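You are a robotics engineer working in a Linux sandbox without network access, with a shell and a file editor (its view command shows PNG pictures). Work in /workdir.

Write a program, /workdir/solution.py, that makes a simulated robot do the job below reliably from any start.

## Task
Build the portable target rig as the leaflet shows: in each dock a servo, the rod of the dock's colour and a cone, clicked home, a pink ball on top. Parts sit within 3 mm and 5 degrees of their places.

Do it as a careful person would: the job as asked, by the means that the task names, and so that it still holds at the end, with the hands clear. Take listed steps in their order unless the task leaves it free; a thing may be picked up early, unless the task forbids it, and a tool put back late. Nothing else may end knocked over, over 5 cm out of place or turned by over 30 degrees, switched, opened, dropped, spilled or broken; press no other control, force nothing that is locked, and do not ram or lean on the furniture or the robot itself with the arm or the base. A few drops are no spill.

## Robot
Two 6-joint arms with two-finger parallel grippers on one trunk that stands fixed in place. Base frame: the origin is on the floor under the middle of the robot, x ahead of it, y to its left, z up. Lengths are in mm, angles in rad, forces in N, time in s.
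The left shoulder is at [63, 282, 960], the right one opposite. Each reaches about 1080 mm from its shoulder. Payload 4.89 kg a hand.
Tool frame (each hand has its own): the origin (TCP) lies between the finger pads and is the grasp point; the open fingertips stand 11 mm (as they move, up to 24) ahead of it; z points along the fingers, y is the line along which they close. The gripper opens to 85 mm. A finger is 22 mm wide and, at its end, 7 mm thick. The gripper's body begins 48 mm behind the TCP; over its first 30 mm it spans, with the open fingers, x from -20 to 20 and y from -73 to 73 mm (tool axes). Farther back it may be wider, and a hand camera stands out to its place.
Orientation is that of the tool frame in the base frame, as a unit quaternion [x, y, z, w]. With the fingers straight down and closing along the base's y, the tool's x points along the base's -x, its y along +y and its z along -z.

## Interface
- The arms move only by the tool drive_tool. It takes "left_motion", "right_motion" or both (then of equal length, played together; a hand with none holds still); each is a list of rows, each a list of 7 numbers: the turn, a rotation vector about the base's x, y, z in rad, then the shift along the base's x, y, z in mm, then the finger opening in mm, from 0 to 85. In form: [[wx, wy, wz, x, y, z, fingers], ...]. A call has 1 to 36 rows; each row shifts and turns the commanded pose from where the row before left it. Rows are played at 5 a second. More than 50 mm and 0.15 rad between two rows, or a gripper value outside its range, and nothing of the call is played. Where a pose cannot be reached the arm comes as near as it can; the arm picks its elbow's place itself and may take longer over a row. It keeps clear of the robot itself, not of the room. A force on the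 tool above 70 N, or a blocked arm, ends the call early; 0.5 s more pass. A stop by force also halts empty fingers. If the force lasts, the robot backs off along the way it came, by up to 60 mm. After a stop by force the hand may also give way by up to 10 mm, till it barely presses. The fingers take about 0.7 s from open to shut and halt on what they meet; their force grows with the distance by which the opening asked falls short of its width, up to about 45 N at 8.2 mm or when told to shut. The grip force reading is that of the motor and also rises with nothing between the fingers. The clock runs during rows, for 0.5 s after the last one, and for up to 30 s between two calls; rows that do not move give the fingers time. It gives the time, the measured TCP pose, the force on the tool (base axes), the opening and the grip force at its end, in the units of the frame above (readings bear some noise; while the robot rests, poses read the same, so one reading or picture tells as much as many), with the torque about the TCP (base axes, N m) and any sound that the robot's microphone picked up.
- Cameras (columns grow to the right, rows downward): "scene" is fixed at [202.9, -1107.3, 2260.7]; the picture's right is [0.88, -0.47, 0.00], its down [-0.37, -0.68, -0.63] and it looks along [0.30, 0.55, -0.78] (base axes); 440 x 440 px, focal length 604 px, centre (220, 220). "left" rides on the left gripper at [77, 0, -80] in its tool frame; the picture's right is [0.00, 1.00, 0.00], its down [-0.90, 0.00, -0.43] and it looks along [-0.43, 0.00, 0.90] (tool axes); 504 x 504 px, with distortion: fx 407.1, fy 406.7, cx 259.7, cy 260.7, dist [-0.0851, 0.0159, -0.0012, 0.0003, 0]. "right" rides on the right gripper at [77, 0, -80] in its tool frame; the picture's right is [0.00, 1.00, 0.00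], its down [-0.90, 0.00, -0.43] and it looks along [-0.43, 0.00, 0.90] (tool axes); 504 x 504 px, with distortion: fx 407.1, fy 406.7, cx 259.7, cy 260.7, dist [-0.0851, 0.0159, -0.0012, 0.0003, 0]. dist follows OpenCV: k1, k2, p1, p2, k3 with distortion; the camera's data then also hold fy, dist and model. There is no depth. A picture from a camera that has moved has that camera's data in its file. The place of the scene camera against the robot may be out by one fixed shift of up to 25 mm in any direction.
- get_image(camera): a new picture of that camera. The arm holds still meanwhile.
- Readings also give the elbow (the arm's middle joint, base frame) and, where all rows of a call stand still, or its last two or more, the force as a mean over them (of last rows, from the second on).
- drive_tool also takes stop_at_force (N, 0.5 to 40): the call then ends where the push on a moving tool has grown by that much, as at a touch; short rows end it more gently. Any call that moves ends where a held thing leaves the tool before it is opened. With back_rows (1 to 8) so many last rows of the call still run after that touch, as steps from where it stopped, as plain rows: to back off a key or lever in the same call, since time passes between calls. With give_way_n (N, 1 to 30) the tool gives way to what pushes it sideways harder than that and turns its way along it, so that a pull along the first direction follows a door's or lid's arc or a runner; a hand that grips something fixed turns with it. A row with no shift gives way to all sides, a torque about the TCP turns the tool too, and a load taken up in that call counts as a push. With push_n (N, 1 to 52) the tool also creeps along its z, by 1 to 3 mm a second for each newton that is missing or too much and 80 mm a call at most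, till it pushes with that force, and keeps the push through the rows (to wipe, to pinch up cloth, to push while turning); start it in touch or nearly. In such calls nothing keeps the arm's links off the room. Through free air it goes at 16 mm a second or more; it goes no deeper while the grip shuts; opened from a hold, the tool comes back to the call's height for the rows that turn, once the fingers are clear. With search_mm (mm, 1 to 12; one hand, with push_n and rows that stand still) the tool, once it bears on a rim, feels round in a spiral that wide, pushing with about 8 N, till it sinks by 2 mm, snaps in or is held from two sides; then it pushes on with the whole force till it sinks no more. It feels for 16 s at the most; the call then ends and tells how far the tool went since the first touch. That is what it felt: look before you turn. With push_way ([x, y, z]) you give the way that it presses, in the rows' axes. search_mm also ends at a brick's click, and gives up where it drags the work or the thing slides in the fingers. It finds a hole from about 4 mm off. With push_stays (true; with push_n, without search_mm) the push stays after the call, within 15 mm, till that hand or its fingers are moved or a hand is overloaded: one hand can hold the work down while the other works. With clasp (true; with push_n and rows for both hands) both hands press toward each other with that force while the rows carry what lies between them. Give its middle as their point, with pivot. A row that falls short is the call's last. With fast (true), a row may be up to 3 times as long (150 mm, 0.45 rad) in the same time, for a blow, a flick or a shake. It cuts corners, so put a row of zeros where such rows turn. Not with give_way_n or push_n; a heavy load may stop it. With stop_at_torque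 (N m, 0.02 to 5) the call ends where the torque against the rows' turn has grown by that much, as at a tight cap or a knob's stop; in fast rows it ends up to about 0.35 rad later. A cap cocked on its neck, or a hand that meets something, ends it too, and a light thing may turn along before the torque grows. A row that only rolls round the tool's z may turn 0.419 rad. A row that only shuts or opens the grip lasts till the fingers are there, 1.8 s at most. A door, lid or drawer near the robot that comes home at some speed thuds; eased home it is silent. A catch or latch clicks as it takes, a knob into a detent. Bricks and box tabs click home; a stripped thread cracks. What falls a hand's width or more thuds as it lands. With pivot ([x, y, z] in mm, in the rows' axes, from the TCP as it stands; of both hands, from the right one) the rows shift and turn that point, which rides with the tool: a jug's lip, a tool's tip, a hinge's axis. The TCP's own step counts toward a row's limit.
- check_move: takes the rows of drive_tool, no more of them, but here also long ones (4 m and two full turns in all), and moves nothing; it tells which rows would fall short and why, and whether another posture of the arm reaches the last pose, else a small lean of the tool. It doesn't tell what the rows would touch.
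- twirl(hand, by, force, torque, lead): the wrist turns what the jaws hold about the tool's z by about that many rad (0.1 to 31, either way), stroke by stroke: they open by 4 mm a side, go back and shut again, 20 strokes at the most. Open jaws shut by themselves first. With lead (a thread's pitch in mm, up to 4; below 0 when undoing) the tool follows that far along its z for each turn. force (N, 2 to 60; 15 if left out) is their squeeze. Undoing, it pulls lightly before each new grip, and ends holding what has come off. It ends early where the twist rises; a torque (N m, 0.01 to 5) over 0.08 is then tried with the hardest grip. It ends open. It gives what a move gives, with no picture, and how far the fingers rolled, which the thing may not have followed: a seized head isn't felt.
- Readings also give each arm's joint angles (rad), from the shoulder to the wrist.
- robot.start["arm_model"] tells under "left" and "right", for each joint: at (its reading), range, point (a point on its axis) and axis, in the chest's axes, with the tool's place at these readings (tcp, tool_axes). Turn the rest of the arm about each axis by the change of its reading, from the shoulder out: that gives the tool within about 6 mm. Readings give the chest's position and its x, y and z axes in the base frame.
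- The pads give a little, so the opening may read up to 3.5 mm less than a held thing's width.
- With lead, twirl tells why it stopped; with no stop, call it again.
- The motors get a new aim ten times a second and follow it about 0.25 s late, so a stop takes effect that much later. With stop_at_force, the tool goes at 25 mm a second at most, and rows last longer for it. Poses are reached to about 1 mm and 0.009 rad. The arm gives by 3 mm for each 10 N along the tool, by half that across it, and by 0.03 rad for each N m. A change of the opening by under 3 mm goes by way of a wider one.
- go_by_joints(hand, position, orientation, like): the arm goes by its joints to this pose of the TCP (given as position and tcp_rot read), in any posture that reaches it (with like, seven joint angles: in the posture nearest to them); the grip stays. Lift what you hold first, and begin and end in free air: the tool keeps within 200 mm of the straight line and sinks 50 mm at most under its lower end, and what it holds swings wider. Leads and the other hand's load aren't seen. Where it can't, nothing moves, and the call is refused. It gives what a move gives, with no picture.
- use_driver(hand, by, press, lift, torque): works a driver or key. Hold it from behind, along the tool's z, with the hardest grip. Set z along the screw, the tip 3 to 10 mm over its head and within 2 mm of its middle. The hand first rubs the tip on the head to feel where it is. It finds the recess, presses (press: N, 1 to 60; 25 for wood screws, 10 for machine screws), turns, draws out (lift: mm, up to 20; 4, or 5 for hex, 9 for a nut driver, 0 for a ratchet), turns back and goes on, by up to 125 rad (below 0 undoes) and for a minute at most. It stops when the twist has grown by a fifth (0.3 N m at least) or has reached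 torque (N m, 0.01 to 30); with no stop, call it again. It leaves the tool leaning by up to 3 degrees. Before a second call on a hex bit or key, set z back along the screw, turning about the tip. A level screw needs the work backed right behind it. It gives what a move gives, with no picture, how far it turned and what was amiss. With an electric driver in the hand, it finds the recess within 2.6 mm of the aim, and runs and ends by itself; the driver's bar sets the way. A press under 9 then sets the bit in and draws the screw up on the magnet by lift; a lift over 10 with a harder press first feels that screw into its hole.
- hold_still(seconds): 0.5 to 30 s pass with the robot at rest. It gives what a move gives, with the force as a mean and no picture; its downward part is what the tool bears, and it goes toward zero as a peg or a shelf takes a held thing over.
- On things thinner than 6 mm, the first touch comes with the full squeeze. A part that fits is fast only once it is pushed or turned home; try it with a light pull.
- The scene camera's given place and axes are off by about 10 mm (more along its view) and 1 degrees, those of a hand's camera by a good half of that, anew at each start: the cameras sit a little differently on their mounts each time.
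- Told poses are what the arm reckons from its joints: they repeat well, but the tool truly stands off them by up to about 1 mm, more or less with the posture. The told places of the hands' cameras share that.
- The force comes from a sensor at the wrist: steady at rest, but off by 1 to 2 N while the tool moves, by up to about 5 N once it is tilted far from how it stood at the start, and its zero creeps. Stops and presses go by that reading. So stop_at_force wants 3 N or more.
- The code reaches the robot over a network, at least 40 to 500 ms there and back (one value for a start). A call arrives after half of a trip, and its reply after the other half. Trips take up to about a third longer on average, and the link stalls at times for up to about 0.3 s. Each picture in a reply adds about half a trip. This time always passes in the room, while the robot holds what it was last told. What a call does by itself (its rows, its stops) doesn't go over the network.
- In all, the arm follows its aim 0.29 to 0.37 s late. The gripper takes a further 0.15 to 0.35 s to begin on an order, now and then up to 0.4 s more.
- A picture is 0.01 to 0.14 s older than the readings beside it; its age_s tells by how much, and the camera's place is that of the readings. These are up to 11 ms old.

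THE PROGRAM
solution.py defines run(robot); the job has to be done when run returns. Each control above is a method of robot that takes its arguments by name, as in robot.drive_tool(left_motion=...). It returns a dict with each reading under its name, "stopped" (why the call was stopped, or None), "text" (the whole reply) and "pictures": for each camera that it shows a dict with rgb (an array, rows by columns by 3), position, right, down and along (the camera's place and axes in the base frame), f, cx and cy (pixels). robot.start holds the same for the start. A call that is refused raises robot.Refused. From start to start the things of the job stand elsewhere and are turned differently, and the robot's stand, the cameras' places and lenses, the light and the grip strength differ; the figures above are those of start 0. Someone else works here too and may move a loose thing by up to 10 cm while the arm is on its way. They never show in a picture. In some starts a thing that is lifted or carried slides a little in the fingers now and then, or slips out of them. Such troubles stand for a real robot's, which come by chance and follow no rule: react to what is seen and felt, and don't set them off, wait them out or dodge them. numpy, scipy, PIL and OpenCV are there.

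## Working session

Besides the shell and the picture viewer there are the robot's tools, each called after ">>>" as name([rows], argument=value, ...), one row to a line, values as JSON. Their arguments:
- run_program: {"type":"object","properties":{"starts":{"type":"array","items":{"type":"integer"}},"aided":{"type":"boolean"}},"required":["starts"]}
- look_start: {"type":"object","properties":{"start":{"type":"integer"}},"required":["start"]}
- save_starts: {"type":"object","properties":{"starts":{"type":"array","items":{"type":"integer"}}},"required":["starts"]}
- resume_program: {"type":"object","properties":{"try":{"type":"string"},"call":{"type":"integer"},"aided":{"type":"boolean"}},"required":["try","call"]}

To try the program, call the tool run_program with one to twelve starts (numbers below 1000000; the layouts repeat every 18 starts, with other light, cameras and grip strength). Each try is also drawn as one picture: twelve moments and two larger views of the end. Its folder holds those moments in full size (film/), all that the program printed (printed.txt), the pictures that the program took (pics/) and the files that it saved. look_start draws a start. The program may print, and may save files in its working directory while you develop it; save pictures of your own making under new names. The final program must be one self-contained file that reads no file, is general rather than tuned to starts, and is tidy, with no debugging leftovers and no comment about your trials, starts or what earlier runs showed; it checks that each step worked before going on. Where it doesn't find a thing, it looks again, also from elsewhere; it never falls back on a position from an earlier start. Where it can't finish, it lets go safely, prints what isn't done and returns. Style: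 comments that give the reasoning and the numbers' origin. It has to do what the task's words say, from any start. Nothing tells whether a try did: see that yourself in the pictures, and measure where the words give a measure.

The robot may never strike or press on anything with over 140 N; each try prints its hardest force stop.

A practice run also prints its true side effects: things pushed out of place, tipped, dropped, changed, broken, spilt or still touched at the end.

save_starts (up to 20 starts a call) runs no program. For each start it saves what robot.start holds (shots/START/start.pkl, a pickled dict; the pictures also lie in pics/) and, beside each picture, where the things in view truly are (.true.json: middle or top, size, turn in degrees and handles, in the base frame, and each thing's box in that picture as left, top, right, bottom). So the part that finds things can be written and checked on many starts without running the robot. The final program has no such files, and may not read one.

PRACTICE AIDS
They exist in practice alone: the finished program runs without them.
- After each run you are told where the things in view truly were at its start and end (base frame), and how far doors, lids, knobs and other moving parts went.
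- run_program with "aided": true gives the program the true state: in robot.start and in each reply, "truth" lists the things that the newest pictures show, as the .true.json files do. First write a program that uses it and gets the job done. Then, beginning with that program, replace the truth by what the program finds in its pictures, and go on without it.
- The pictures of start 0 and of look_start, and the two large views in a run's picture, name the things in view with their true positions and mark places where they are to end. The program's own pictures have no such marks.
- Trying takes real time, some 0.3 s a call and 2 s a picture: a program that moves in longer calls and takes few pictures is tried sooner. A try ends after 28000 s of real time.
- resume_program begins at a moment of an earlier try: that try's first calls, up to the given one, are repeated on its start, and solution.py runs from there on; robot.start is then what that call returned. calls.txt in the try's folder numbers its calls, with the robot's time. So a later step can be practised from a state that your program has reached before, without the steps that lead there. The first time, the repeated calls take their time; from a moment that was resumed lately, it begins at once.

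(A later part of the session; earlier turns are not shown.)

```bash
cd /workdir && cat src/70_job.py
```

```text
# ---------------------------------------------------------------------------
# The job
# ---------------------------------------------------------------------------
# Twenty parts, a few that have to be put aside first, and as many steps again for troubles.
MOST_STEPS = 60


class Trouble(Exception):
    """Something is not as it was thought to be. The job goes on after a fresh look at the place, or at everything."""

    def __init__(self, text, place=None):
        super().__init__(text)
        self.place = place


def is_loss(stopped):
    return "left the tool" in (stopped or "")


def is_over(tool, goal, lift):
    """Whether the tool can go down to its goal from here. A part that slid may be in its socket already."""
    offset = tool[:3, 3] - goal[:3, 3]
    return (norm(twist_between(tool, goal)[:3]) < 0.06
            and (norm(offset - lift * EZ) < 8 or (norm(offset[:2]) < 2.5 and -4 < offset[2] < lift)))


def note(*words):
    pass


class Job:
    def __init__(self, robot):
        readings = dict(robot.start)
        self.hands = {name: Hand(name, robot, readings) for name in HANDS}
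        self.ground, self.parts = None, []
        self.random = np.random.default_rng(0)

    @property
    def planner(self):
        return Planner({name: hand.arm for name, hand in self.hands.items()}, self.ground, self.parts)

    def room(self):
        return Room(self.ground or UnseenGround, self.parts)

    def bodies(self, without=None):
        return self.ground.bodies + [part.body for part in self.parts if part is not without]

    # -- Moving through free air ---------------------------------------------
    def go(self, hand, tool, spheres, pace=1.0):
        """Send the tool to a pose, slowly where it is cramped; False if there is no way."""
        passage = Passage(hand.arm, self.room(), spheres, hand.tool, tool)
        way = passage.any()
        if way:
            hand.travel(way, pace if passage.end_room.min() > 5 else 0.4)
        return bool(way)

    def reach(self, hand, tool, opening):
        """Go with an empty hand. The fingers need less room when they close on leaving and open on arriving."""
        if hand.opening > opening:
            hand.set_fingers(opening)
        there = self.go(hand, tool, hand_spheres(hand.opening)) and hand.miss(tool) < 4
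        if there and hand.opening < opening:
            hand.set_fingers(opening)
        return there

    def park(self, hand):
        parked = hand.arm.parked
        if hand.miss(parked) > 15 and not self.reach(hand, parked, FULL_GAP):
            hand.move([hand.tool, backed(hand.tool, 50)], stop_at_force=15)
            self.reach(hand, parked, FULL_GAP)

    def use(self, name):
        for hand in self.hands.values():
            if hand.name != name:
                self.park(hand)
        return self.hands[name]

    # -- Looking round ---------------------------------------------------------
    def sweep(self, hand, aims):
        """Views for a list of (target, distance, azimuth, pitch, roll); from farther off where there is no room."""
        self.use(hand.name)
        spheres, views = hand_spheres(FULL_GAP), []
        for target, distance, *angles in aims:
            tools = np.array([aimed(target, distance + extra, *angles) for extra in (0, 60, 120, 180)])
            q, usable = hand.arm.solve(tools)
            usable &= self.room().clearance(*hand.arm.spheres(q, spheres)) > 20
            if usable.any() and self.reach(hand, tools[usable.argmax()], FULL_GAP):
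                views.append(hand.look())
        return views

    def survey(self):
        """Look over the whole table with both hands, calibrate on the plate, and map the ground and the parts.

        Each later survey looks from somewhat different places."""
        views, plate = [], None
        shift = self.random.uniform(-40, 40, 3) * (1, 1, 0) * (self.ground is not None)
        for hand in self.hands.values():
            s = hand.side
            above = self.sweep(hand, [((840, s * y, TABLE_Z) + shift, 510, 0, 25, 0) for y in (650, 430, 210, -10)])
            if self.ground is None and above:
                hand.camera.grey = table_colour(above)
            views += above
            plate = find_plate(views)
            middle = apply(plate, (-10, 30 * s, PLATE_H)) if plate is not None else np.array([800, 0, TABLE_Z])
            # Rolled views tell the camera's mount from the plate's place; flat ones show the parts from the side.
            views += self.sweep(hand, [(middle + shift, 380, -25 * s, 20, 75), (middle + shift, 380, -25 * s, 20, -75),
                                       (middle + shift, 380, -25 * s, 38, 0),
                                       ((930, 200 * s, 760) + shift, 400, 0, 25, 0),
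                                       ((930, 480 * s, 760) + shift, 400, 0, 25, 0),
                                       ((730, 520 * s, 760) + shift, 400, 25 * s, 42, 0),
                                       ((720, 300 * s, 760) + shift, 400, -15 * s, 42, 0)])
        plate = find_plate(views)
        result = calibrate(views, plate) if plate is not None else None
        if result is None or result.quality < 0.5:
            return
        self.parts = [seated(part.kind, part.dock, result.T) if part.dock else part for part in self.parts]
        self.ground = Ground(views, result.T, self.parts)
        self.take_stock(views)
        self.ground = Ground(views, result.T, self.parts)

    def look_round(self, place):
        """Look at a place from several sides, and find the parts that are missing there."""
        target, views = np.array([np.clip(place[0], 680, 1000), place[1], TABLE_Z + 30]), []
        for hand in sorted(self.hands.values(), key=lambda hand: -hand.side * target[1]):
            toward = np.degrees(heading(target - hand.arm.base))
            if len(views) < 4:
                views += self.sweep(hand, [(target, 370, toward + aside + self.random.uniform(-8, 8), pitch, 0)
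                                           for aside, pitch in ((-45, 32), (0, 40), (45, 32), (20, 12), (-20, 18))])
        if len(views) > 1:
            self.take_stock(views)

    def take_stock(self, views):
        """Strike off the parts that are not where they were (those clicked home cannot leave); look for all missing."""
        self.parts = [part for part in self.parts if (part.dock and part.kind != "ball")
                      or not is_gone(part, views_of(part.middle, views, 5), self.bodies(part), self.ground.plate)]
        if not self.knows_all():
            seats = [seat for kind in KINDS for seat in self.planner.ready_seats(kind)]
            for part in find_parts(views, self.ground, self.parts, seats):
                in_cone = [seat for seat in seats
                           if seat.kind == part.kind == "ball" and norm(seat.middle - part.middle) < 6]
                self.parts.append(in_cone[0] if in_cone else part)
                note("found", part.shape, part.middle, np.degrees(part.lean))
        note("stock", len(self.parts))

    def inspect(self):
        """Look at the towers from both sides; True if every part shows in its place."""
        views = []
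        for hand in self.hands.values():
            target = apply(self.ground.plate, (0, 70 * hand.side, 190))
            views += self.sweep(hand, [(target, 400, -35 * hand.side, 55, 0), (target, 400, 10 * hand.side, 50, 0)])
        for part in self.parts:  # DEBUG
            note("inspect", part.shape, part.dock, np.array(filling(part, views, self.bodies(part), self.ground.plate)))
        self.take_stock(views)
        return self.knows_all()

    def knows_all(self):
        return self.ground is not None and len(self.parts) == sum(PART_COUNT.values())

    def check_neighbours(self, view, part):
        """The loose parts near one that is to be taken must still be where the plan has them."""
        for other in self.planner.loose:
            if (norm(other.middle - view.tool[:3, 3]) < 220
                    and is_gone(other, [view], self.bodies(other) + [part.body], self.ground.plate)):
                self.parts[self.parts.index(other)] = part
                raise Trouble(f"a {other.name} is no longer in its place", other.middle)

    # -- Taking and putting ----------------------------------------------------
    def take(self, hand, move):
        """Pick a part up and return the grip as it really is; None if the part turns out to be fast in its seat."""
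        part, grip = move.part, move.grip
        lying_rod = part.kind == "rod" and part.lean > 1
        if not self.reach(hand, backed(move.start @ grip.T, BACK_OFF), grip.opening):
            hand.arm.mishaps.append(move.start @ grip.T)
            raise Trouble(f"the hand did not get to the {part.name}", hand.tool[:3, 3])
        unladen, view = hand.load() if part.kind == "rod" else None, hand.look()
        self.parts.remove(part)
        merit, seen = measure_resting(Part(part.shape, move.start), view, self.bodies(), self.ground.plate)
        note("take", view, seen, merit, twist_between(move.start, seen.T))
        tool = seen.T @ grip.T

        def give_up(text):
            hand.arm.mishaps.append(tool)
            hand.let_go(grip.opening)
            return Trouble(text, part.middle)

        # A lying rod that is seen end on shows little of itself.
        if merit < (0.12 if lying_rod else 0.3) or norm(seen.middle - part.middle) > 5:
            hand.arm.mishaps.append(move.start @ grip.T)
            raise Trouble(f"the {part.name} is not where it was", part.middle)
        self.check_neighbours(view, seen)
        touched = hand.move([view.tool, backed(tool, BACK_OFF - 5), tool], step=5, stop_at_force=7)
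        if touched or hand.miss(tool) > 1.5: note("  met", touched, twist_between(tool, hand.tool), hand.read("force"))  # DEBUG
        if hand.miss(tool) > 3:
            raise give_up(f"the fingers met something at the {part.name}")
        if lying_rod:
            # It is too thin to be gripped by sight alone: the fingertips feel for the ground under it.
            if touched or hand.move([tool, raised(tool, -3.5)], step=0.9, stop_at_force=4):
                hand.move([hand.tool, raised(hand.tool, 0.5)])
            note("  felt", hand.tool[:3, 3] - tool[:3, 3], hand.read("force"))
            tool = raised(tool, hand.tool[2, 3] - tool[2, 3])
            grip = grip._replace(T=inverse(seen.T) @ tool)
        hand.set_fingers(BALL_OPENING if part.kind == "ball" else 0)
        note("shut", hand.gap, grip.width)
        # The pads give by up to 3.5 mm; how far foam gives depends on the strength of the grip.
        least, most = (-6, 7) if part.kind == "ball" else (-3.5, 2.5)
        if not least < hand.gap - shut_gap(part.shape, grip) < most:
            raise give_up(f"the fingers did not get the {part.name}")
        stopped = hand.move([tool, raised(tool, lift_for(seen, self.room()))], step=5, stop_at_force=20)
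        # A rod weighs under 0.5 N, and the reading is good to 1 N. One that has jammed in the rack lifts the rack.
        if (stopped and not is_loss(stopped)) or (part.kind == "rod" and hand.load() - unladen > 1.7):
            hand.move([hand.tool, tool], step=5, stop_at_force=20)
            seats = [seat for seat in self.planner.ready_seats(part.kind)
                     if seat.shape == part.shape and norm(seat.middle - seen.middle) < 3]
            if not seats:
                raise give_up(f"the {part.name} is caught on something")
            hand.let_go(grip.opening)
            self.parts += seats
            return None
        held = self.check_grip(hand, hand.look(), part.shape, grip, 2.5)
        if part.kind != "rod" and norm(held.T[:3, 3] - grip.T[:3, 3]) > 10:
            # Little of so short a part is left between the pads. It is still over its place, so it is taken anew.
            hand.move([hand.tool, tool], step=2.5, stop_at_force=4)
            raise give_up(f"the {part.name} has slid in the fingers")
        return held

    def check_grip(self, hand, view, shape, grip, slack=0.0):
        """The grip as a view shows it now; a change of less than slack (mm) is passed over."""
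        lost = hand.gap < 3
        if not lost:
            merit, seen = measure_held(shape, grip, view, self.bodies(), self.ground.plate)
            change = twist_between(inverse(grip.T), inverse(view.tool) @ seen.T)
            note("held", view, seen, merit, change, hand.gap)
            # The fingers do not shut on a ball, so only the picture can tell whether it is still there.
            lost = shape == "ball" and (norm(change[3:]) > 24
                                        or is_gone(seen, [view], view.fingers(), self.ground.plate))
        if lost:
            hand.set_fingers(grip.opening)
            raise Trouble(f"the {Part(shape, None).name} has slipped from the fingers", hand.tool[:3, 3])
        if merit < 0.3 or max(norm(change[3:]), 60 * norm(change[:3])) < slack:
            return grip
        return grip._replace(T=inverse(seen.T) @ view.tool)

    def seat_in(self, view, goal, held):
        """How far the view shows a seat to be from where it is reckoned; the hand's own errors are part of that."""
        plate = self.ground.plate
        if goal.kind == "servo":
            result = fit(PLATE, plate, (0.002, 0.002, 0.004, 1.5, 1.5, 0.6), pose(goal.T[:3, 3]), [view],
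                         self.bodies()[1:] + [held.body])
            note("seat", view, Body(PLATE, result.T), result.quality, result.length, twist_between(plate, result.T))
            return result.T @ inverse(plate) if result.quality > 0.35 or result.length < 40 else None
        under = next(part for part in self.parts
                     if part.dock == goal.dock and part.kind == KINDS[KINDS.index(goal.kind) - 1])
        others = self.bodies(under) + [held.body]
        merit, seen = measure(under, (0.004, 0.004, 0.004, 1.2, 1.2, 0.6), pose(goal.T[:3, 3]), view, others, plate)
        note("seat", view, seen, merit, twist_between(under.T, seen.T))
        if merit > 0.35:
            return seen.T @ inverse(under.T)
        return None if is_gone(under, [view], others, plate) else np.eye(4)

    def click_home(self, hand, start, tool):
        """Lower a part into its socket; True once it is fast. It clicks at about 5 N."""
        def still_loose(stopped):
            note("  press", hand.tool[:3, 3] - tool[:3, 3], hand.clicked, hand.read("force"))
            return not hand.clicked and not is_loss(stopped)

        def at_depth():
            return -6 < hand.tool[2, 3] - tool[2, 3] < 4

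        hand.clicked = False
        pressing = still_loose(hand.move([start, raised(tool, start[2, 3] - tool[2, 3] - 3), raised(tool, -3)],
                                         step=2.5, stop_at_force=7))
        if pressing and hand.tool[2, 3] > tool[2, 3] + 3:
            pressing = still_loose(hand.wait(4, push_n=13, push_way=[0, 0, -1], search_mm=4))
        if pressing and at_depth() and still_loose(hand.wait(6, push_n=14, push_way=[0, 0, -1])) and at_depth():
            # No click was heard: a light pull tells whether the part is fast.
            deep = hand.tool
            hand.move([deep, raised(deep, 9)], step=1.5, stop_at_force=19)
            return hand.tool[2, 3] < deep[2, 3] + 2
        return hand.clicked

    def put(self, hand, grip, goal):
        """Put the held part at a goal. Returns None when that is done, and else the grip that still holds it."""
        # Fingertips may reach a little below a lying rod, so the table is felt for from a few mm higher.
        slack = 4.0 if goal.kind == "rod" and goal.lean > 1 else 0.0
        lift, T = LIFT[goal.kind], None
        for _ in range(4):
            if T is None:
                cost, T = rate(hand.arm, self.room(), goal.shape, grip, raised(goal.T, slack))
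                if cost == np.inf:
                    break
                # The foam ball is held lightly, so it is carried gently.
                if not self.go(hand, raised(T @ grip.T, lift), carried_spheres(goal.shape, grip),
                               0.6 if goal.kind == "ball" else 1.0):
                    break
            view = hand.look()
            grip = self.check_grip(hand, view, goal.shape, grip)
            if not is_over(view.tool, T @ grip.T, lift):
                T = None
                continue
            offset = self.seat_in(view, goal, Part(goal.shape, view.tool @ inverse(grip.T))) if goal.dock else np.eye(4)
            if offset is None:
                break
            tool = offset @ T @ grip.T
            if goal.dock and goal.kind != "ball":
                done = self.click_home(hand, view.tool, tool)
            else:
                stopped = hand.move([view.tool, raised(tool, lift - 3), raised(tool, -1 - slack)],
                                    step=2.5, stop_at_force=4)
                note("set", hand.tool[:3, 3] - tool[:3, 3], hand.read("force"))
                # The bare table may be met early, by a part that has slid down; a cone must be met where it is.
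                done = hand.tool[2, 3] < tool[2, 3] + 4 or not (goal.dock or is_loss(stopped))
            if done:
                hand.let_go(grip.opening)
                self.confirm(hand.look(), Part(goal.shape, raised(T, -slack), goal.dock), goal)
                return None
            hand.move([hand.tool, raised(hand.tool, lift + tool[2, 3] - hand.tool[2, 3])], step=5)
        return grip

    def confirm(self, view, placed, goal):
        merit, seen = measure_resting(placed, view, self.bodies(), self.ground.plate)
        note("after", view, seen, merit, twist_between(placed.T, seen.T))
        if merit < 0.15 or is_gone(placed, [view], self.bodies(), self.ground.plate):
            raise Trouble(f"the {goal.name} did not stay where it was put", goal.middle)
        self.parts.append(goal if goal.dock or merit < 0.35 else seen)

    def put_aside(self, hand, grip, part):
        """Get rid of a held part: where it came from, on a free spot, or as a last resort on whatever is beneath."""
        for spot in [part] + self.planner.spots(Part(part.shape, hand.tool @ inverse(grip.T))):
            grip = self.put(hand, grip, spot)
            if grip is None:
                return
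        hand.set_down()

    def carry_out(self, move):
        hand = self.use(move.hand)
        note("move", move)
        if isinstance(move, Nudge):
            return self.push(hand, move)
        grip = self.take(hand, move)
        grip = grip and self.put(hand, grip, move.goal)
        if grip:
            hand.arm.mishaps.append(move.start @ move.grip.T)
            self.put_aside(hand, grip, move.part)
            raise Trouble(f"the {move.part.name} could not be put in its place")

    def push(self, hand, nudge):
        """Push a part gently with the fingertips, and look where it has got to."""
        before = backed(nudge.start, BACK_OFF)
        hand.arm.mishaps.append(nudge.start)
        if self.reach(hand, before, 0.0):
            if not hand.move([hand.tool, before, nudge.start], step=5, stop_at_force=7):
                hand.move([nudge.start, nudge.end], step=4, stop_at_force=7)
                hand.move([hand.tool, nudge.start], step=10)
            hand.move([hand.tool, before], step=15)
        self.parts.remove(nudge.part)
        self.look_round(nudge.part.middle)

    # -- The whole ---------------------------------------------------------------
    def next_move(self, tidy, in_order):
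        """The leaflet's order is all servos, then the rods, the cones and the balls."""
        planner = self.planner
        for kind in filter(planner.wanted, KINDS):
            for move in planner.moves(kind, tidy):
                if planner.has_way(move, self.hands[move.hand].tool):
                    return move
            if in_order:
                break
        return None

    def build(self):
        """Move after move. A part that cannot be found or fitted holds up the rest for two surveys."""
        tidy, vain_surveys = True, 0
        for _ in range(MOST_STEPS):
            patient = vain_surveys < 2
            move = self.next_move(tidy, patient) if self.knows_all() or (self.ground and not patient) else None
            if move:
                try:
                    self.carry_out(move)
                    tidy = tidy and not (isinstance(move, Move) and move.goal.dock)
                except Trouble as trouble:
                    print(f"{trouble}; looking again")
                    self.survey() if trouble.place is None else self.look_round(trouble.place)
                    tidy, vain_surveys = True, 0
            elif self.knows_all() and not self.planner.loose:
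                if self.inspect():
                    return
            elif vain_surveys < 4:
                known = len(self.parts)
                self.survey()
                vain_surveys = 0 if len(self.parts) > known else vain_surveys + 1
            else:
                return

    def stand_back(self):
        for hand in self.hands.values():
            hand.set_down()
        for hand in self.hands.values():
            self.park(hand)

    def report(self):
        missing = [f"the {kind} in the {dock} dock" for dock in DOCK_AT for kind in KINDS
                   if not any(part.dock == dock and part.kind == kind for part in self.parts)]
        print(f"Not done: {', '.join(missing)}." if missing else "The rig is built.")


def attempt(step):
    """Whether a step ran to its end, without a refused call or a failed reckoning."""
    try:
        step()
        return True
    except Exception as error:
        print(f"Interrupted by {error!r}")
        return False


def run(robot):
    job = Job(robot)
    # However the work ends, the hands are emptied and drawn back; after an interruption it is taken up again.
    for _ in range(3):
        ended = attempt(job.build)
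        attempt(job.stand_back)
        if ended:
            break
    job.report()
```

View /workdir/runs/022_start51/film.png

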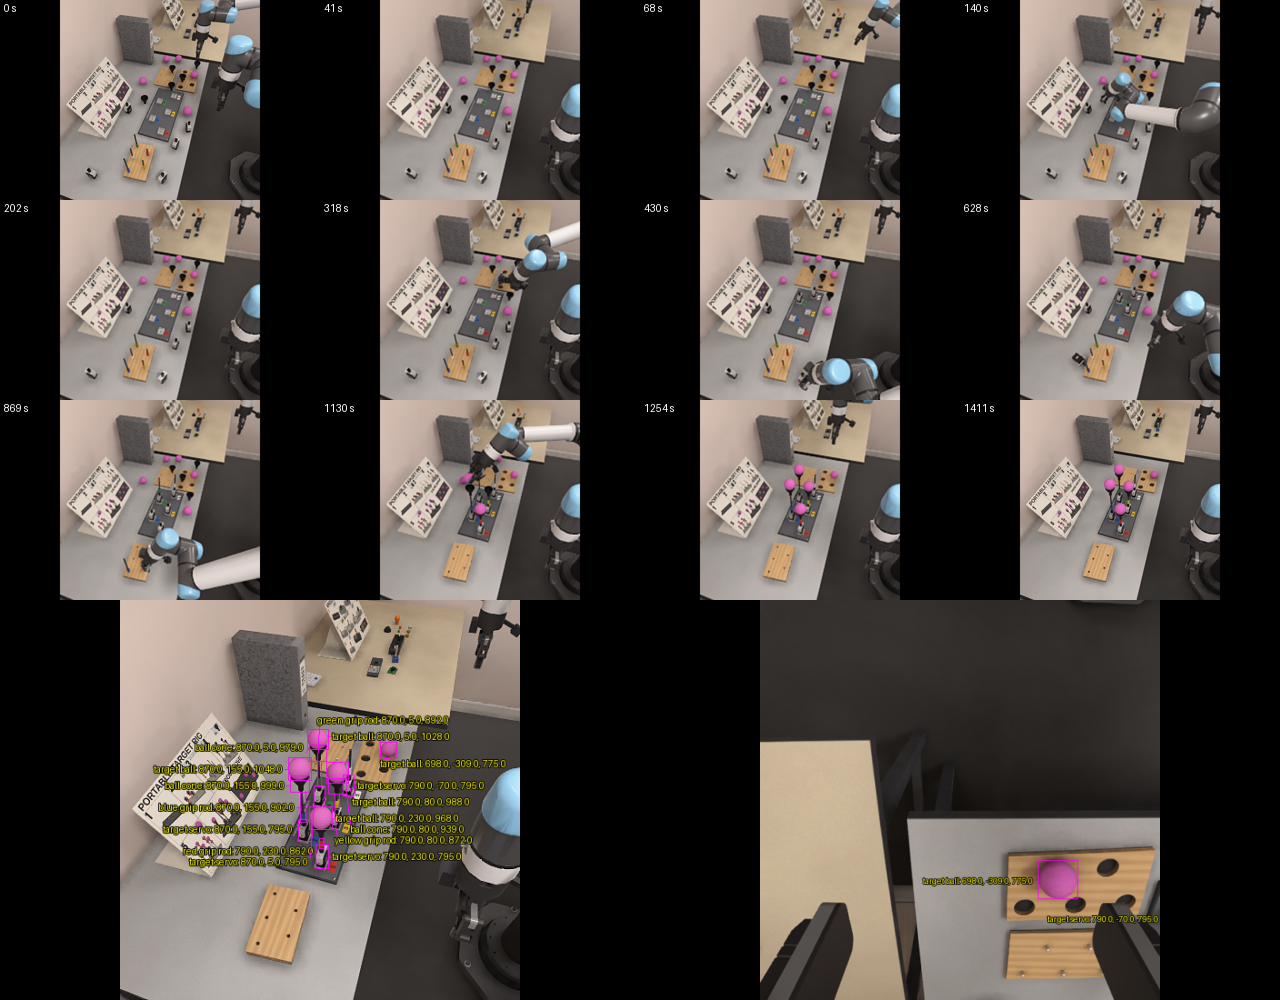

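```bash
cd /workdir && cat src/50_hands.py src/47_plan.py
```

```text
# ---------------------------------------------------------------------------
# Driving the arms
# ---------------------------------------------------------------------------
# The robot refuses rows of more than 50 mm or 0.15 rad, and calls of more than 36 rows.
ROW_MM, ROW_RAD, ROWS_A_CALL = 46.0, 0.14, 36


class Hand:
    """One arm with its gripper and camera. Both hands share the newest readings."""

    def __init__(self, name, robot, readings):
        self.name, self.robot, self.readings = name, robot, readings
        self.arm, self.camera, self.side = Arm(name, robot.start), Camera(), HANDS[name]
        self.opening, self.clicked = FULL_GAP, False

    def read(self, key):
        return np.asarray(self.readings[f"{self.name}_{key}"], float)

    @property
    def tool(self):
        return pose(self.read("position"), Rotation.from_quat(self.read("tcp_rot")).as_matrix())

    @property
    def gap(self):
        return float(np.clip(self.read("finger_gap"), 0, FULL_GAP))

    @property
    def angles(self):
        return self.arm.solve(self.tool[None])[0][0]

    def miss(self, tool):
        return norm(self.tool[:3, 3] - tool[:3, 3])

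    def play(self, rows, **options):
        """Play rows of turn and shift, in as many calls as it takes; return why they were stopped, if they were."""
        rows = [[*map(float, row), float(self.opening)] for row in rows]
        for first in range(0, len(rows), ROWS_A_CALL):
            reply = self.robot.drive_tool(**{f"{self.name}_motion": rows[first:first + ROWS_A_CALL]}, **options)
            self.readings.update(reply)
            self.clicked |= "snap" in str(reply.get("heard"))
            if reply["stopped"]:
                break
        return reply["stopped"]

    def move(self, corners, step=ROW_MM, **options):
        """Go along straight lines, and let the arm catch up for one more row.

        Rows are relative, so the first corner stands for where the tool is now."""
        chain = [corners[0], *np.vstack([line_poses(A, B, step, ROW_RAD) for A, B in zip(corners, corners[1:])])]
        rows = [np.r_[rotvec(B[:3, :3] @ A[:3, :3].T), B[:3, 3] - A[:3, 3]] for A, B in zip(chain, chain[1:])]
        return self.play(rows + [np.zeros(6)], **options)

    def travel(self, corners, pace):
        """Go along straight lines in joint space; pace is the share of the full speed."""
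        chain = [self.tool]
        for a, b in zip([self.angles, *corners], corners):
            dense = self.arm.place(joint_line(self.arm, a, b, 4))[0]
            for T in dense[:-1]:
                step = twist_between(chain[-1], T)
                if norm(step[3:]) > pace * (ROW_MM - 6) or norm(step[:3]) > pace * (ROW_RAD - 0.035):
                    chain.append(T)
            # The arm lags by a third of a second, and would cut the corner without a pause there.
            chain += [dense[-1]] * 2
        return self.move(chain[:-1])

    def wait(self, rows=1, **options):
        return self.play([np.zeros(6)] * rows, **options)

    def load(self):
        """The downward force on the tool, as a mean at rest."""
        self.wait(3)
        return -self.read("mean force")[2]

    def set_fingers(self, opening):
        """Move the fingers and wait until they rest: they may begin up to 0.75 s late, and creep into foam."""
        self.opening = opening
        self.wait(2)
        for _ in range(5):
            before = self.gap
            if abs(before - opening) < 1 or (self.wait() is None and abs(self.gap - before) < 0.5):
                break

    def let_go(self, opening):
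        self.set_fingers(opening)
        self.move([self.tool, backed(self.tool, BACK_OFF)], step=15)

    def set_down(self):
        """If the fingers hold something, lower it until it touches whatever is beneath, and let go."""
        if self.gap > self.opening + 1.5:
            self.move([self.tool, raised(self.tool, TABLE_Z - self.tool[2, 3])], step=5, stop_at_force=5)
            self.let_go(min(self.gap + 30, FULL_GAP))

    def look(self):
        view = View(self.robot.get_image(camera=self.name)["pictures"][self.name], self.camera, self.gap)
        self.camera.locate(view.told, self.tool)
        return view


# ---------------------------------------------------------------------------
# Planning: which part goes where next, and with which hand and grip
# ---------------------------------------------------------------------------
# start is the part's pose, turned by a symmetry so that start @ grip.T is the tool's pose.
Move = namedtuple("Move", "cost hand part start grip goal")
# A push with the shut fingertips, from one tool pose to another.
Nudge = namedtuple("Nudge", "cost hand part start end")
# A take that costs more than this is cramped: under about 6 mm of room, or at the end of the arm's reach.
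EASY = 6.5
# A part can be in the hand's way from this far off.
NEAR = 150.0


def cheapest(moves):
    return sorted(moves, key=lambda move: move.cost)


class Planner:
    """Plans for one state of the table."""

    def __init__(self, arms, ground, parts):
        self.arms, self.ground, self.parts = arms, ground, parts
        self.loose = [part for part in parts if not part.dock]
        self.known_takes = {}

    def open_seats(self, kind):
        done = [part.dock for part in self.parts if part.kind == kind]
        return [seated(kind, dock, self.ground.plate) for dock in DOCK_AT if dock not in done]

    def ready_seats(self, kind):
        """The open seats that have their part of the kind before in place."""
        under = KINDS[KINDS.index(kind) - 1]
        return [seat for seat in self.open_seats(kind)
                if kind == "servo" or any(part.dock == seat.dock and part.kind == under for part in self.parts)]

    def room(self, without, extra=()):
        return Room(self.ground, [part for part in self.parts if part not in without] + list(extra))

    def later_room(self, kind):
        """The room as it will be when all parts of this kind, and of those before it, are fitted."""
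        kinds = KINDS[:KINDS.index(kind) + 1]
        return self.room([part for part in self.loose if part.kind in kinds],
                         [seat for earlier in kinds for seat in self.open_seats(earlier)])

    def takes_in(self, room, part):
        """All ways to take a part, as moves without a goal, the best first."""
        takes = []
        for fallen in (False, True):
            if part.lean > 0.1 or not takes:
                rated = [(rate(arm, room, part.shape, grip, part.T), hand, grip)
                         for hand, arm in self.arms.items() for grip in grips(part.shape, fallen)]
                takes += [Move(cost + grip.cost, hand, part, start, grip, None)
                          for (cost, start), hand, grip in rated if cost < np.inf]
        return cheapest(takes)

    def takes(self, part):
        if part not in self.known_takes:
            self.known_takes[part] = self.takes_in(self.room([part]), part)
        return self.known_takes[part]

    def easy_takes(self, room, part):
        """The takes that are not cramped, provided that there is a plain way to the best of them."""
        takes = [take for take in self.takes_in(room, part) if take.cost < EASY + 3 * (part.lean > 0.1)]
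        for take in takes[:1]:
            arm, lifted = self.arms[take.hand], raised(take.start @ take.grip.T, LIFT[part.kind])
            if not Passage(arm, room, carried_spheres(part.shape, take.grip), lifted, arm.parked).plain(14.0):
                return []
        return takes

    def has_way(self, move, now):
        """Whether the hand can get from where it is now to the part, and with it to the goal."""
        arm, whole, room = self.arms[move.hand], self.room([]), self.room([move.part])
        if isinstance(move, Nudge):
            return bool(Passage(arm, whole, hand_spheres(0), now, backed(move.start, BACK_OFF)).any())
        shape, grip = move.part.shape, move.grip
        taking, putting = move.start @ grip.T, rate(arm, room, shape, grip, move.goal.T)[1] @ grip.T
        lifted, above = raised(taking, lift_for(move.part, room)), raised(putting, LIFT[move.part.kind])
        return bool(Passage(arm, whole, hand_spheres(grip.opening), now, backed(taking, BACK_OFF)).any()
                    and Passage(arm, room, carried_spheres(shape, grip), lifted, above).any())

    def moves_to(self, goal, takes, room):
        """The best two of those takes that also let the part be put at a goal."""
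        moves = []
        for take in takes:
            if len(moves) < 2 or take.cost < moves[1].cost - 2:
                cost = rate(self.arms[take.hand], room, goal.shape, take.grip, goal.T)[0]
                if cost < np.inf:
                    moves = cheapest(moves + [take._replace(cost=take.cost + cost, goal=goal)])
        return moves[:2]

    def wanted(self, kind):
        """The loose parts of a kind for which a seat is ready."""
        return [part for part in self.loose if any(seat.shape == part.shape for seat in self.ready_seats(kind))]

    def fittings(self, kind, parts):
        """Moves that fit one of these parts. The far seats come first: they are hard to reach over the near ones."""
        side = np.sign(sum(part.middle[1] - self.ground.plate[1, 3] for part in parts))
        for seat in sorted(self.ready_seats(kind), key=lambda seat: side * seat.T[1, 3] - 0.5 * seat.T[0, 3]):
            in_the_way = [part for part in self.loose if gap_between(part, seat) < 0]
            yield from cheapest(move for part in parts if part.shape == seat.shape and in_the_way in ([], [part])
                                for move in self.moves_to(seat, self.takes(part), self.room([part])))[:4]

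    def is_awkward(self, part):
        """Whether a part stands where the towers will, or where they will wall it in."""
        towers = [seated(kind, dock, self.ground.plate) for kind in KINDS for dock in DOCK_AT]
        if min(gap_between(part, tower) for tower in towers) < 25:
            return True
        return not self.easy_takes(self.later_room(part.kind), part)

    def spots(self, part, keep_free=()):
        """Places on the bare table where a part could be put down, the roomy and near ones first."""
        ground, others = self.ground, [other.middle[:2] for other in self.parts if other is not part]
        xy = ground.xy[::12, ::12].reshape(-1, 2)
        edge = ground.read(ground.away_from(~ground.bare), xy)
        crowd = norm(xy[:, None] - np.reshape(others, (-1, 2)), axis=2).min(1, initial=200)
        cost = (0.1 * norm(xy - part.middle[:2], axis=1) + 0.3 * np.abs(xy[:, 0] - 720)
                - np.minimum(edge, 70) - np.minimum(crowd, 120))
        apart = norm(xy[:, None] - np.reshape(keep_free, (-1, 2)), axis=2).min(1, initial=200)
        # A ball's radius and a finger from the border of the bare table, and twice that from other parts' middles.
        usable = np.flatnonzero((edge > 36) & (crowd > 72) & (apart > NEAR))
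        chosen = []
        for at in xy[usable[np.argsort(cost[usable])]]:
            if all(norm(at - other) > 60 for other in chosen):
                chosen.append(at)
        return [Part(part.shape, T) for at in chosen[:20] for T in resting_poses(part, at)]

    def clearings(self, part, keep_free=()):
        """Moves that put a part down where it is easy to take and to fit from, now and later."""
        room, later = self.room([part]), self.later_room(part.kind)
        seats = [seat for seat in self.open_seats(part.kind) if seat.shape == part.shape]
        for spot in self.spots(part, keep_free) if self.takes(part) else []:
            moves = self.moves_to(spot, self.takes(part), room)
            if moves:
                onward = self.easy_takes(later, spot)
                fitting_room = self.room([other for other in self.loose if other.kind == part.kind])
                if any(self.moves_to(seat, onward, fitting_room) for seat in seats):
                    yield from moves

    def nudges(self, part):
        """Pushes that bring a part which cannot be gripped to where it can, or at least to where there is more room."""
        room, spheres, found = self.room([part]), BEADS[part.shape], []
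        brink = self.ground.grown(~self.ground.table, 60)
        others = np.reshape([other.middle[:2] for other in self.parts if other is not part], (-1, 2))
        for yaw in heading(part.T[:3, 2]) + np.arange(12) * np.pi / 6:
            way, lengths = turn(yaw * EZ) @ EX, np.arange(10, 91, 10)
            # A part may graze what it passes, but it has to stay well on the table.
            passing = apply(part.T, spheres[:, :3]) + lengths[:, None, None] * way + 3 * EZ
            free = ((room.clearance(passing, 0.8 * spheres[:, 3]) > 0)
                    & ~self.ground.read(brink, part.middle + lengths[:, None] * way))
            lengths = lengths[np.logical_and.accumulate(free)]
            for hand, arm in self.arms.items():
                starts, ends, cost = strokes(arm, room, part, way, lengths)
                for k in np.flatnonzero(np.isfinite(cost))[:0:-3]:
                    moved = Part(part.shape, shifted(part.T, lengths[k] * way))
                    crowd = norm(others - moved.middle[:2], axis=1).min(initial=130)
                    found.append(Nudge(cost[k] - crowd / 10 + 10 * (not self.takes_in(room, moved)),
                                       hand, part, starts[k], ends[k]))
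        return cheapest(found)

    def neighbours(self, part, places):
        """The other loose parts that are near one of these places, the nearest first."""
        gaps = {other: norm(np.subtract(places, other.middle[:2]), axis=1).min()
                for other in self.loose if other is not part}
        return sorted((other for other in gaps if gaps[other] < NEAR), key=gaps.get)

    def moves(self, kind, tidy):
        """What can be done toward fitting the next part of a kind, in the order of preference."""
        wanted = self.wanted(kind)
        # A part that has fallen among the towers gets harder to take with each one that grows.
        for part in wanted:
            if part.lean > 0.3 and self.is_awkward(part):
                yield from self.fittings(kind, [part])
                yield from self.clearings(part)
                if not self.takes(part) and not self.neighbours(part, [part.middle[:2]]):
                    yield from self.nudges(part)
        if tidy:
            for part in self.loose:
                if part.kind in ("cone", "ball") and part.kind != kind and self.is_awkward(part):
                    yield from self.clearings(part)
        yield from self.fittings(kind, wanted)
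        # No direct way: put a part down to take it anew, clear away what hems it or its seat in, or push it.
        for part in wanted:
            yield from self.clearings(part)
        for part in wanted:
            places = [thing.middle[:2] for thing in [part] + self.ready_seats(kind) if thing.shape == part.shape]
            near = self.neighbours(part, places)
            freed = Planner(self.arms, self.ground, [other for other in self.parts if other not in near])
            if near and any(itertools.chain(freed.fittings(kind, [part]), freed.clearings(part))):
                for other in near:
                    yield from self.clearings(other, places)
        for part in wanted:
            yield from self.nudges(part)


def resting_poses(part, at):
    """How a part may be put down on the table: upright if it can stand, and lying if it has fallen or is a rod."""
    turns = [turn(rad(yaw) * EZ) for yaw in {"servo": (0, 45, 90, 135), "rod": ()}.get(part.kind, (0,))]
    if part.kind == "rod" or part.lean > 0.5:
        lying = max(LYING[part.kind], key=lambda R: np.abs(R[2] @ part.T[2, :3]))
        turns += [turn(rad(yaw) * EZ) @ lying for yaw in range(0, 360, 60)]
    poses = [pose(np.r_[at, 0] - R @ middle_of(part.shape), R) for R in turns]
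    return [shifted(T, (TABLE_Z - Part(part.shape, T).bounds[0][2]) * EZ) for T in poses]
```

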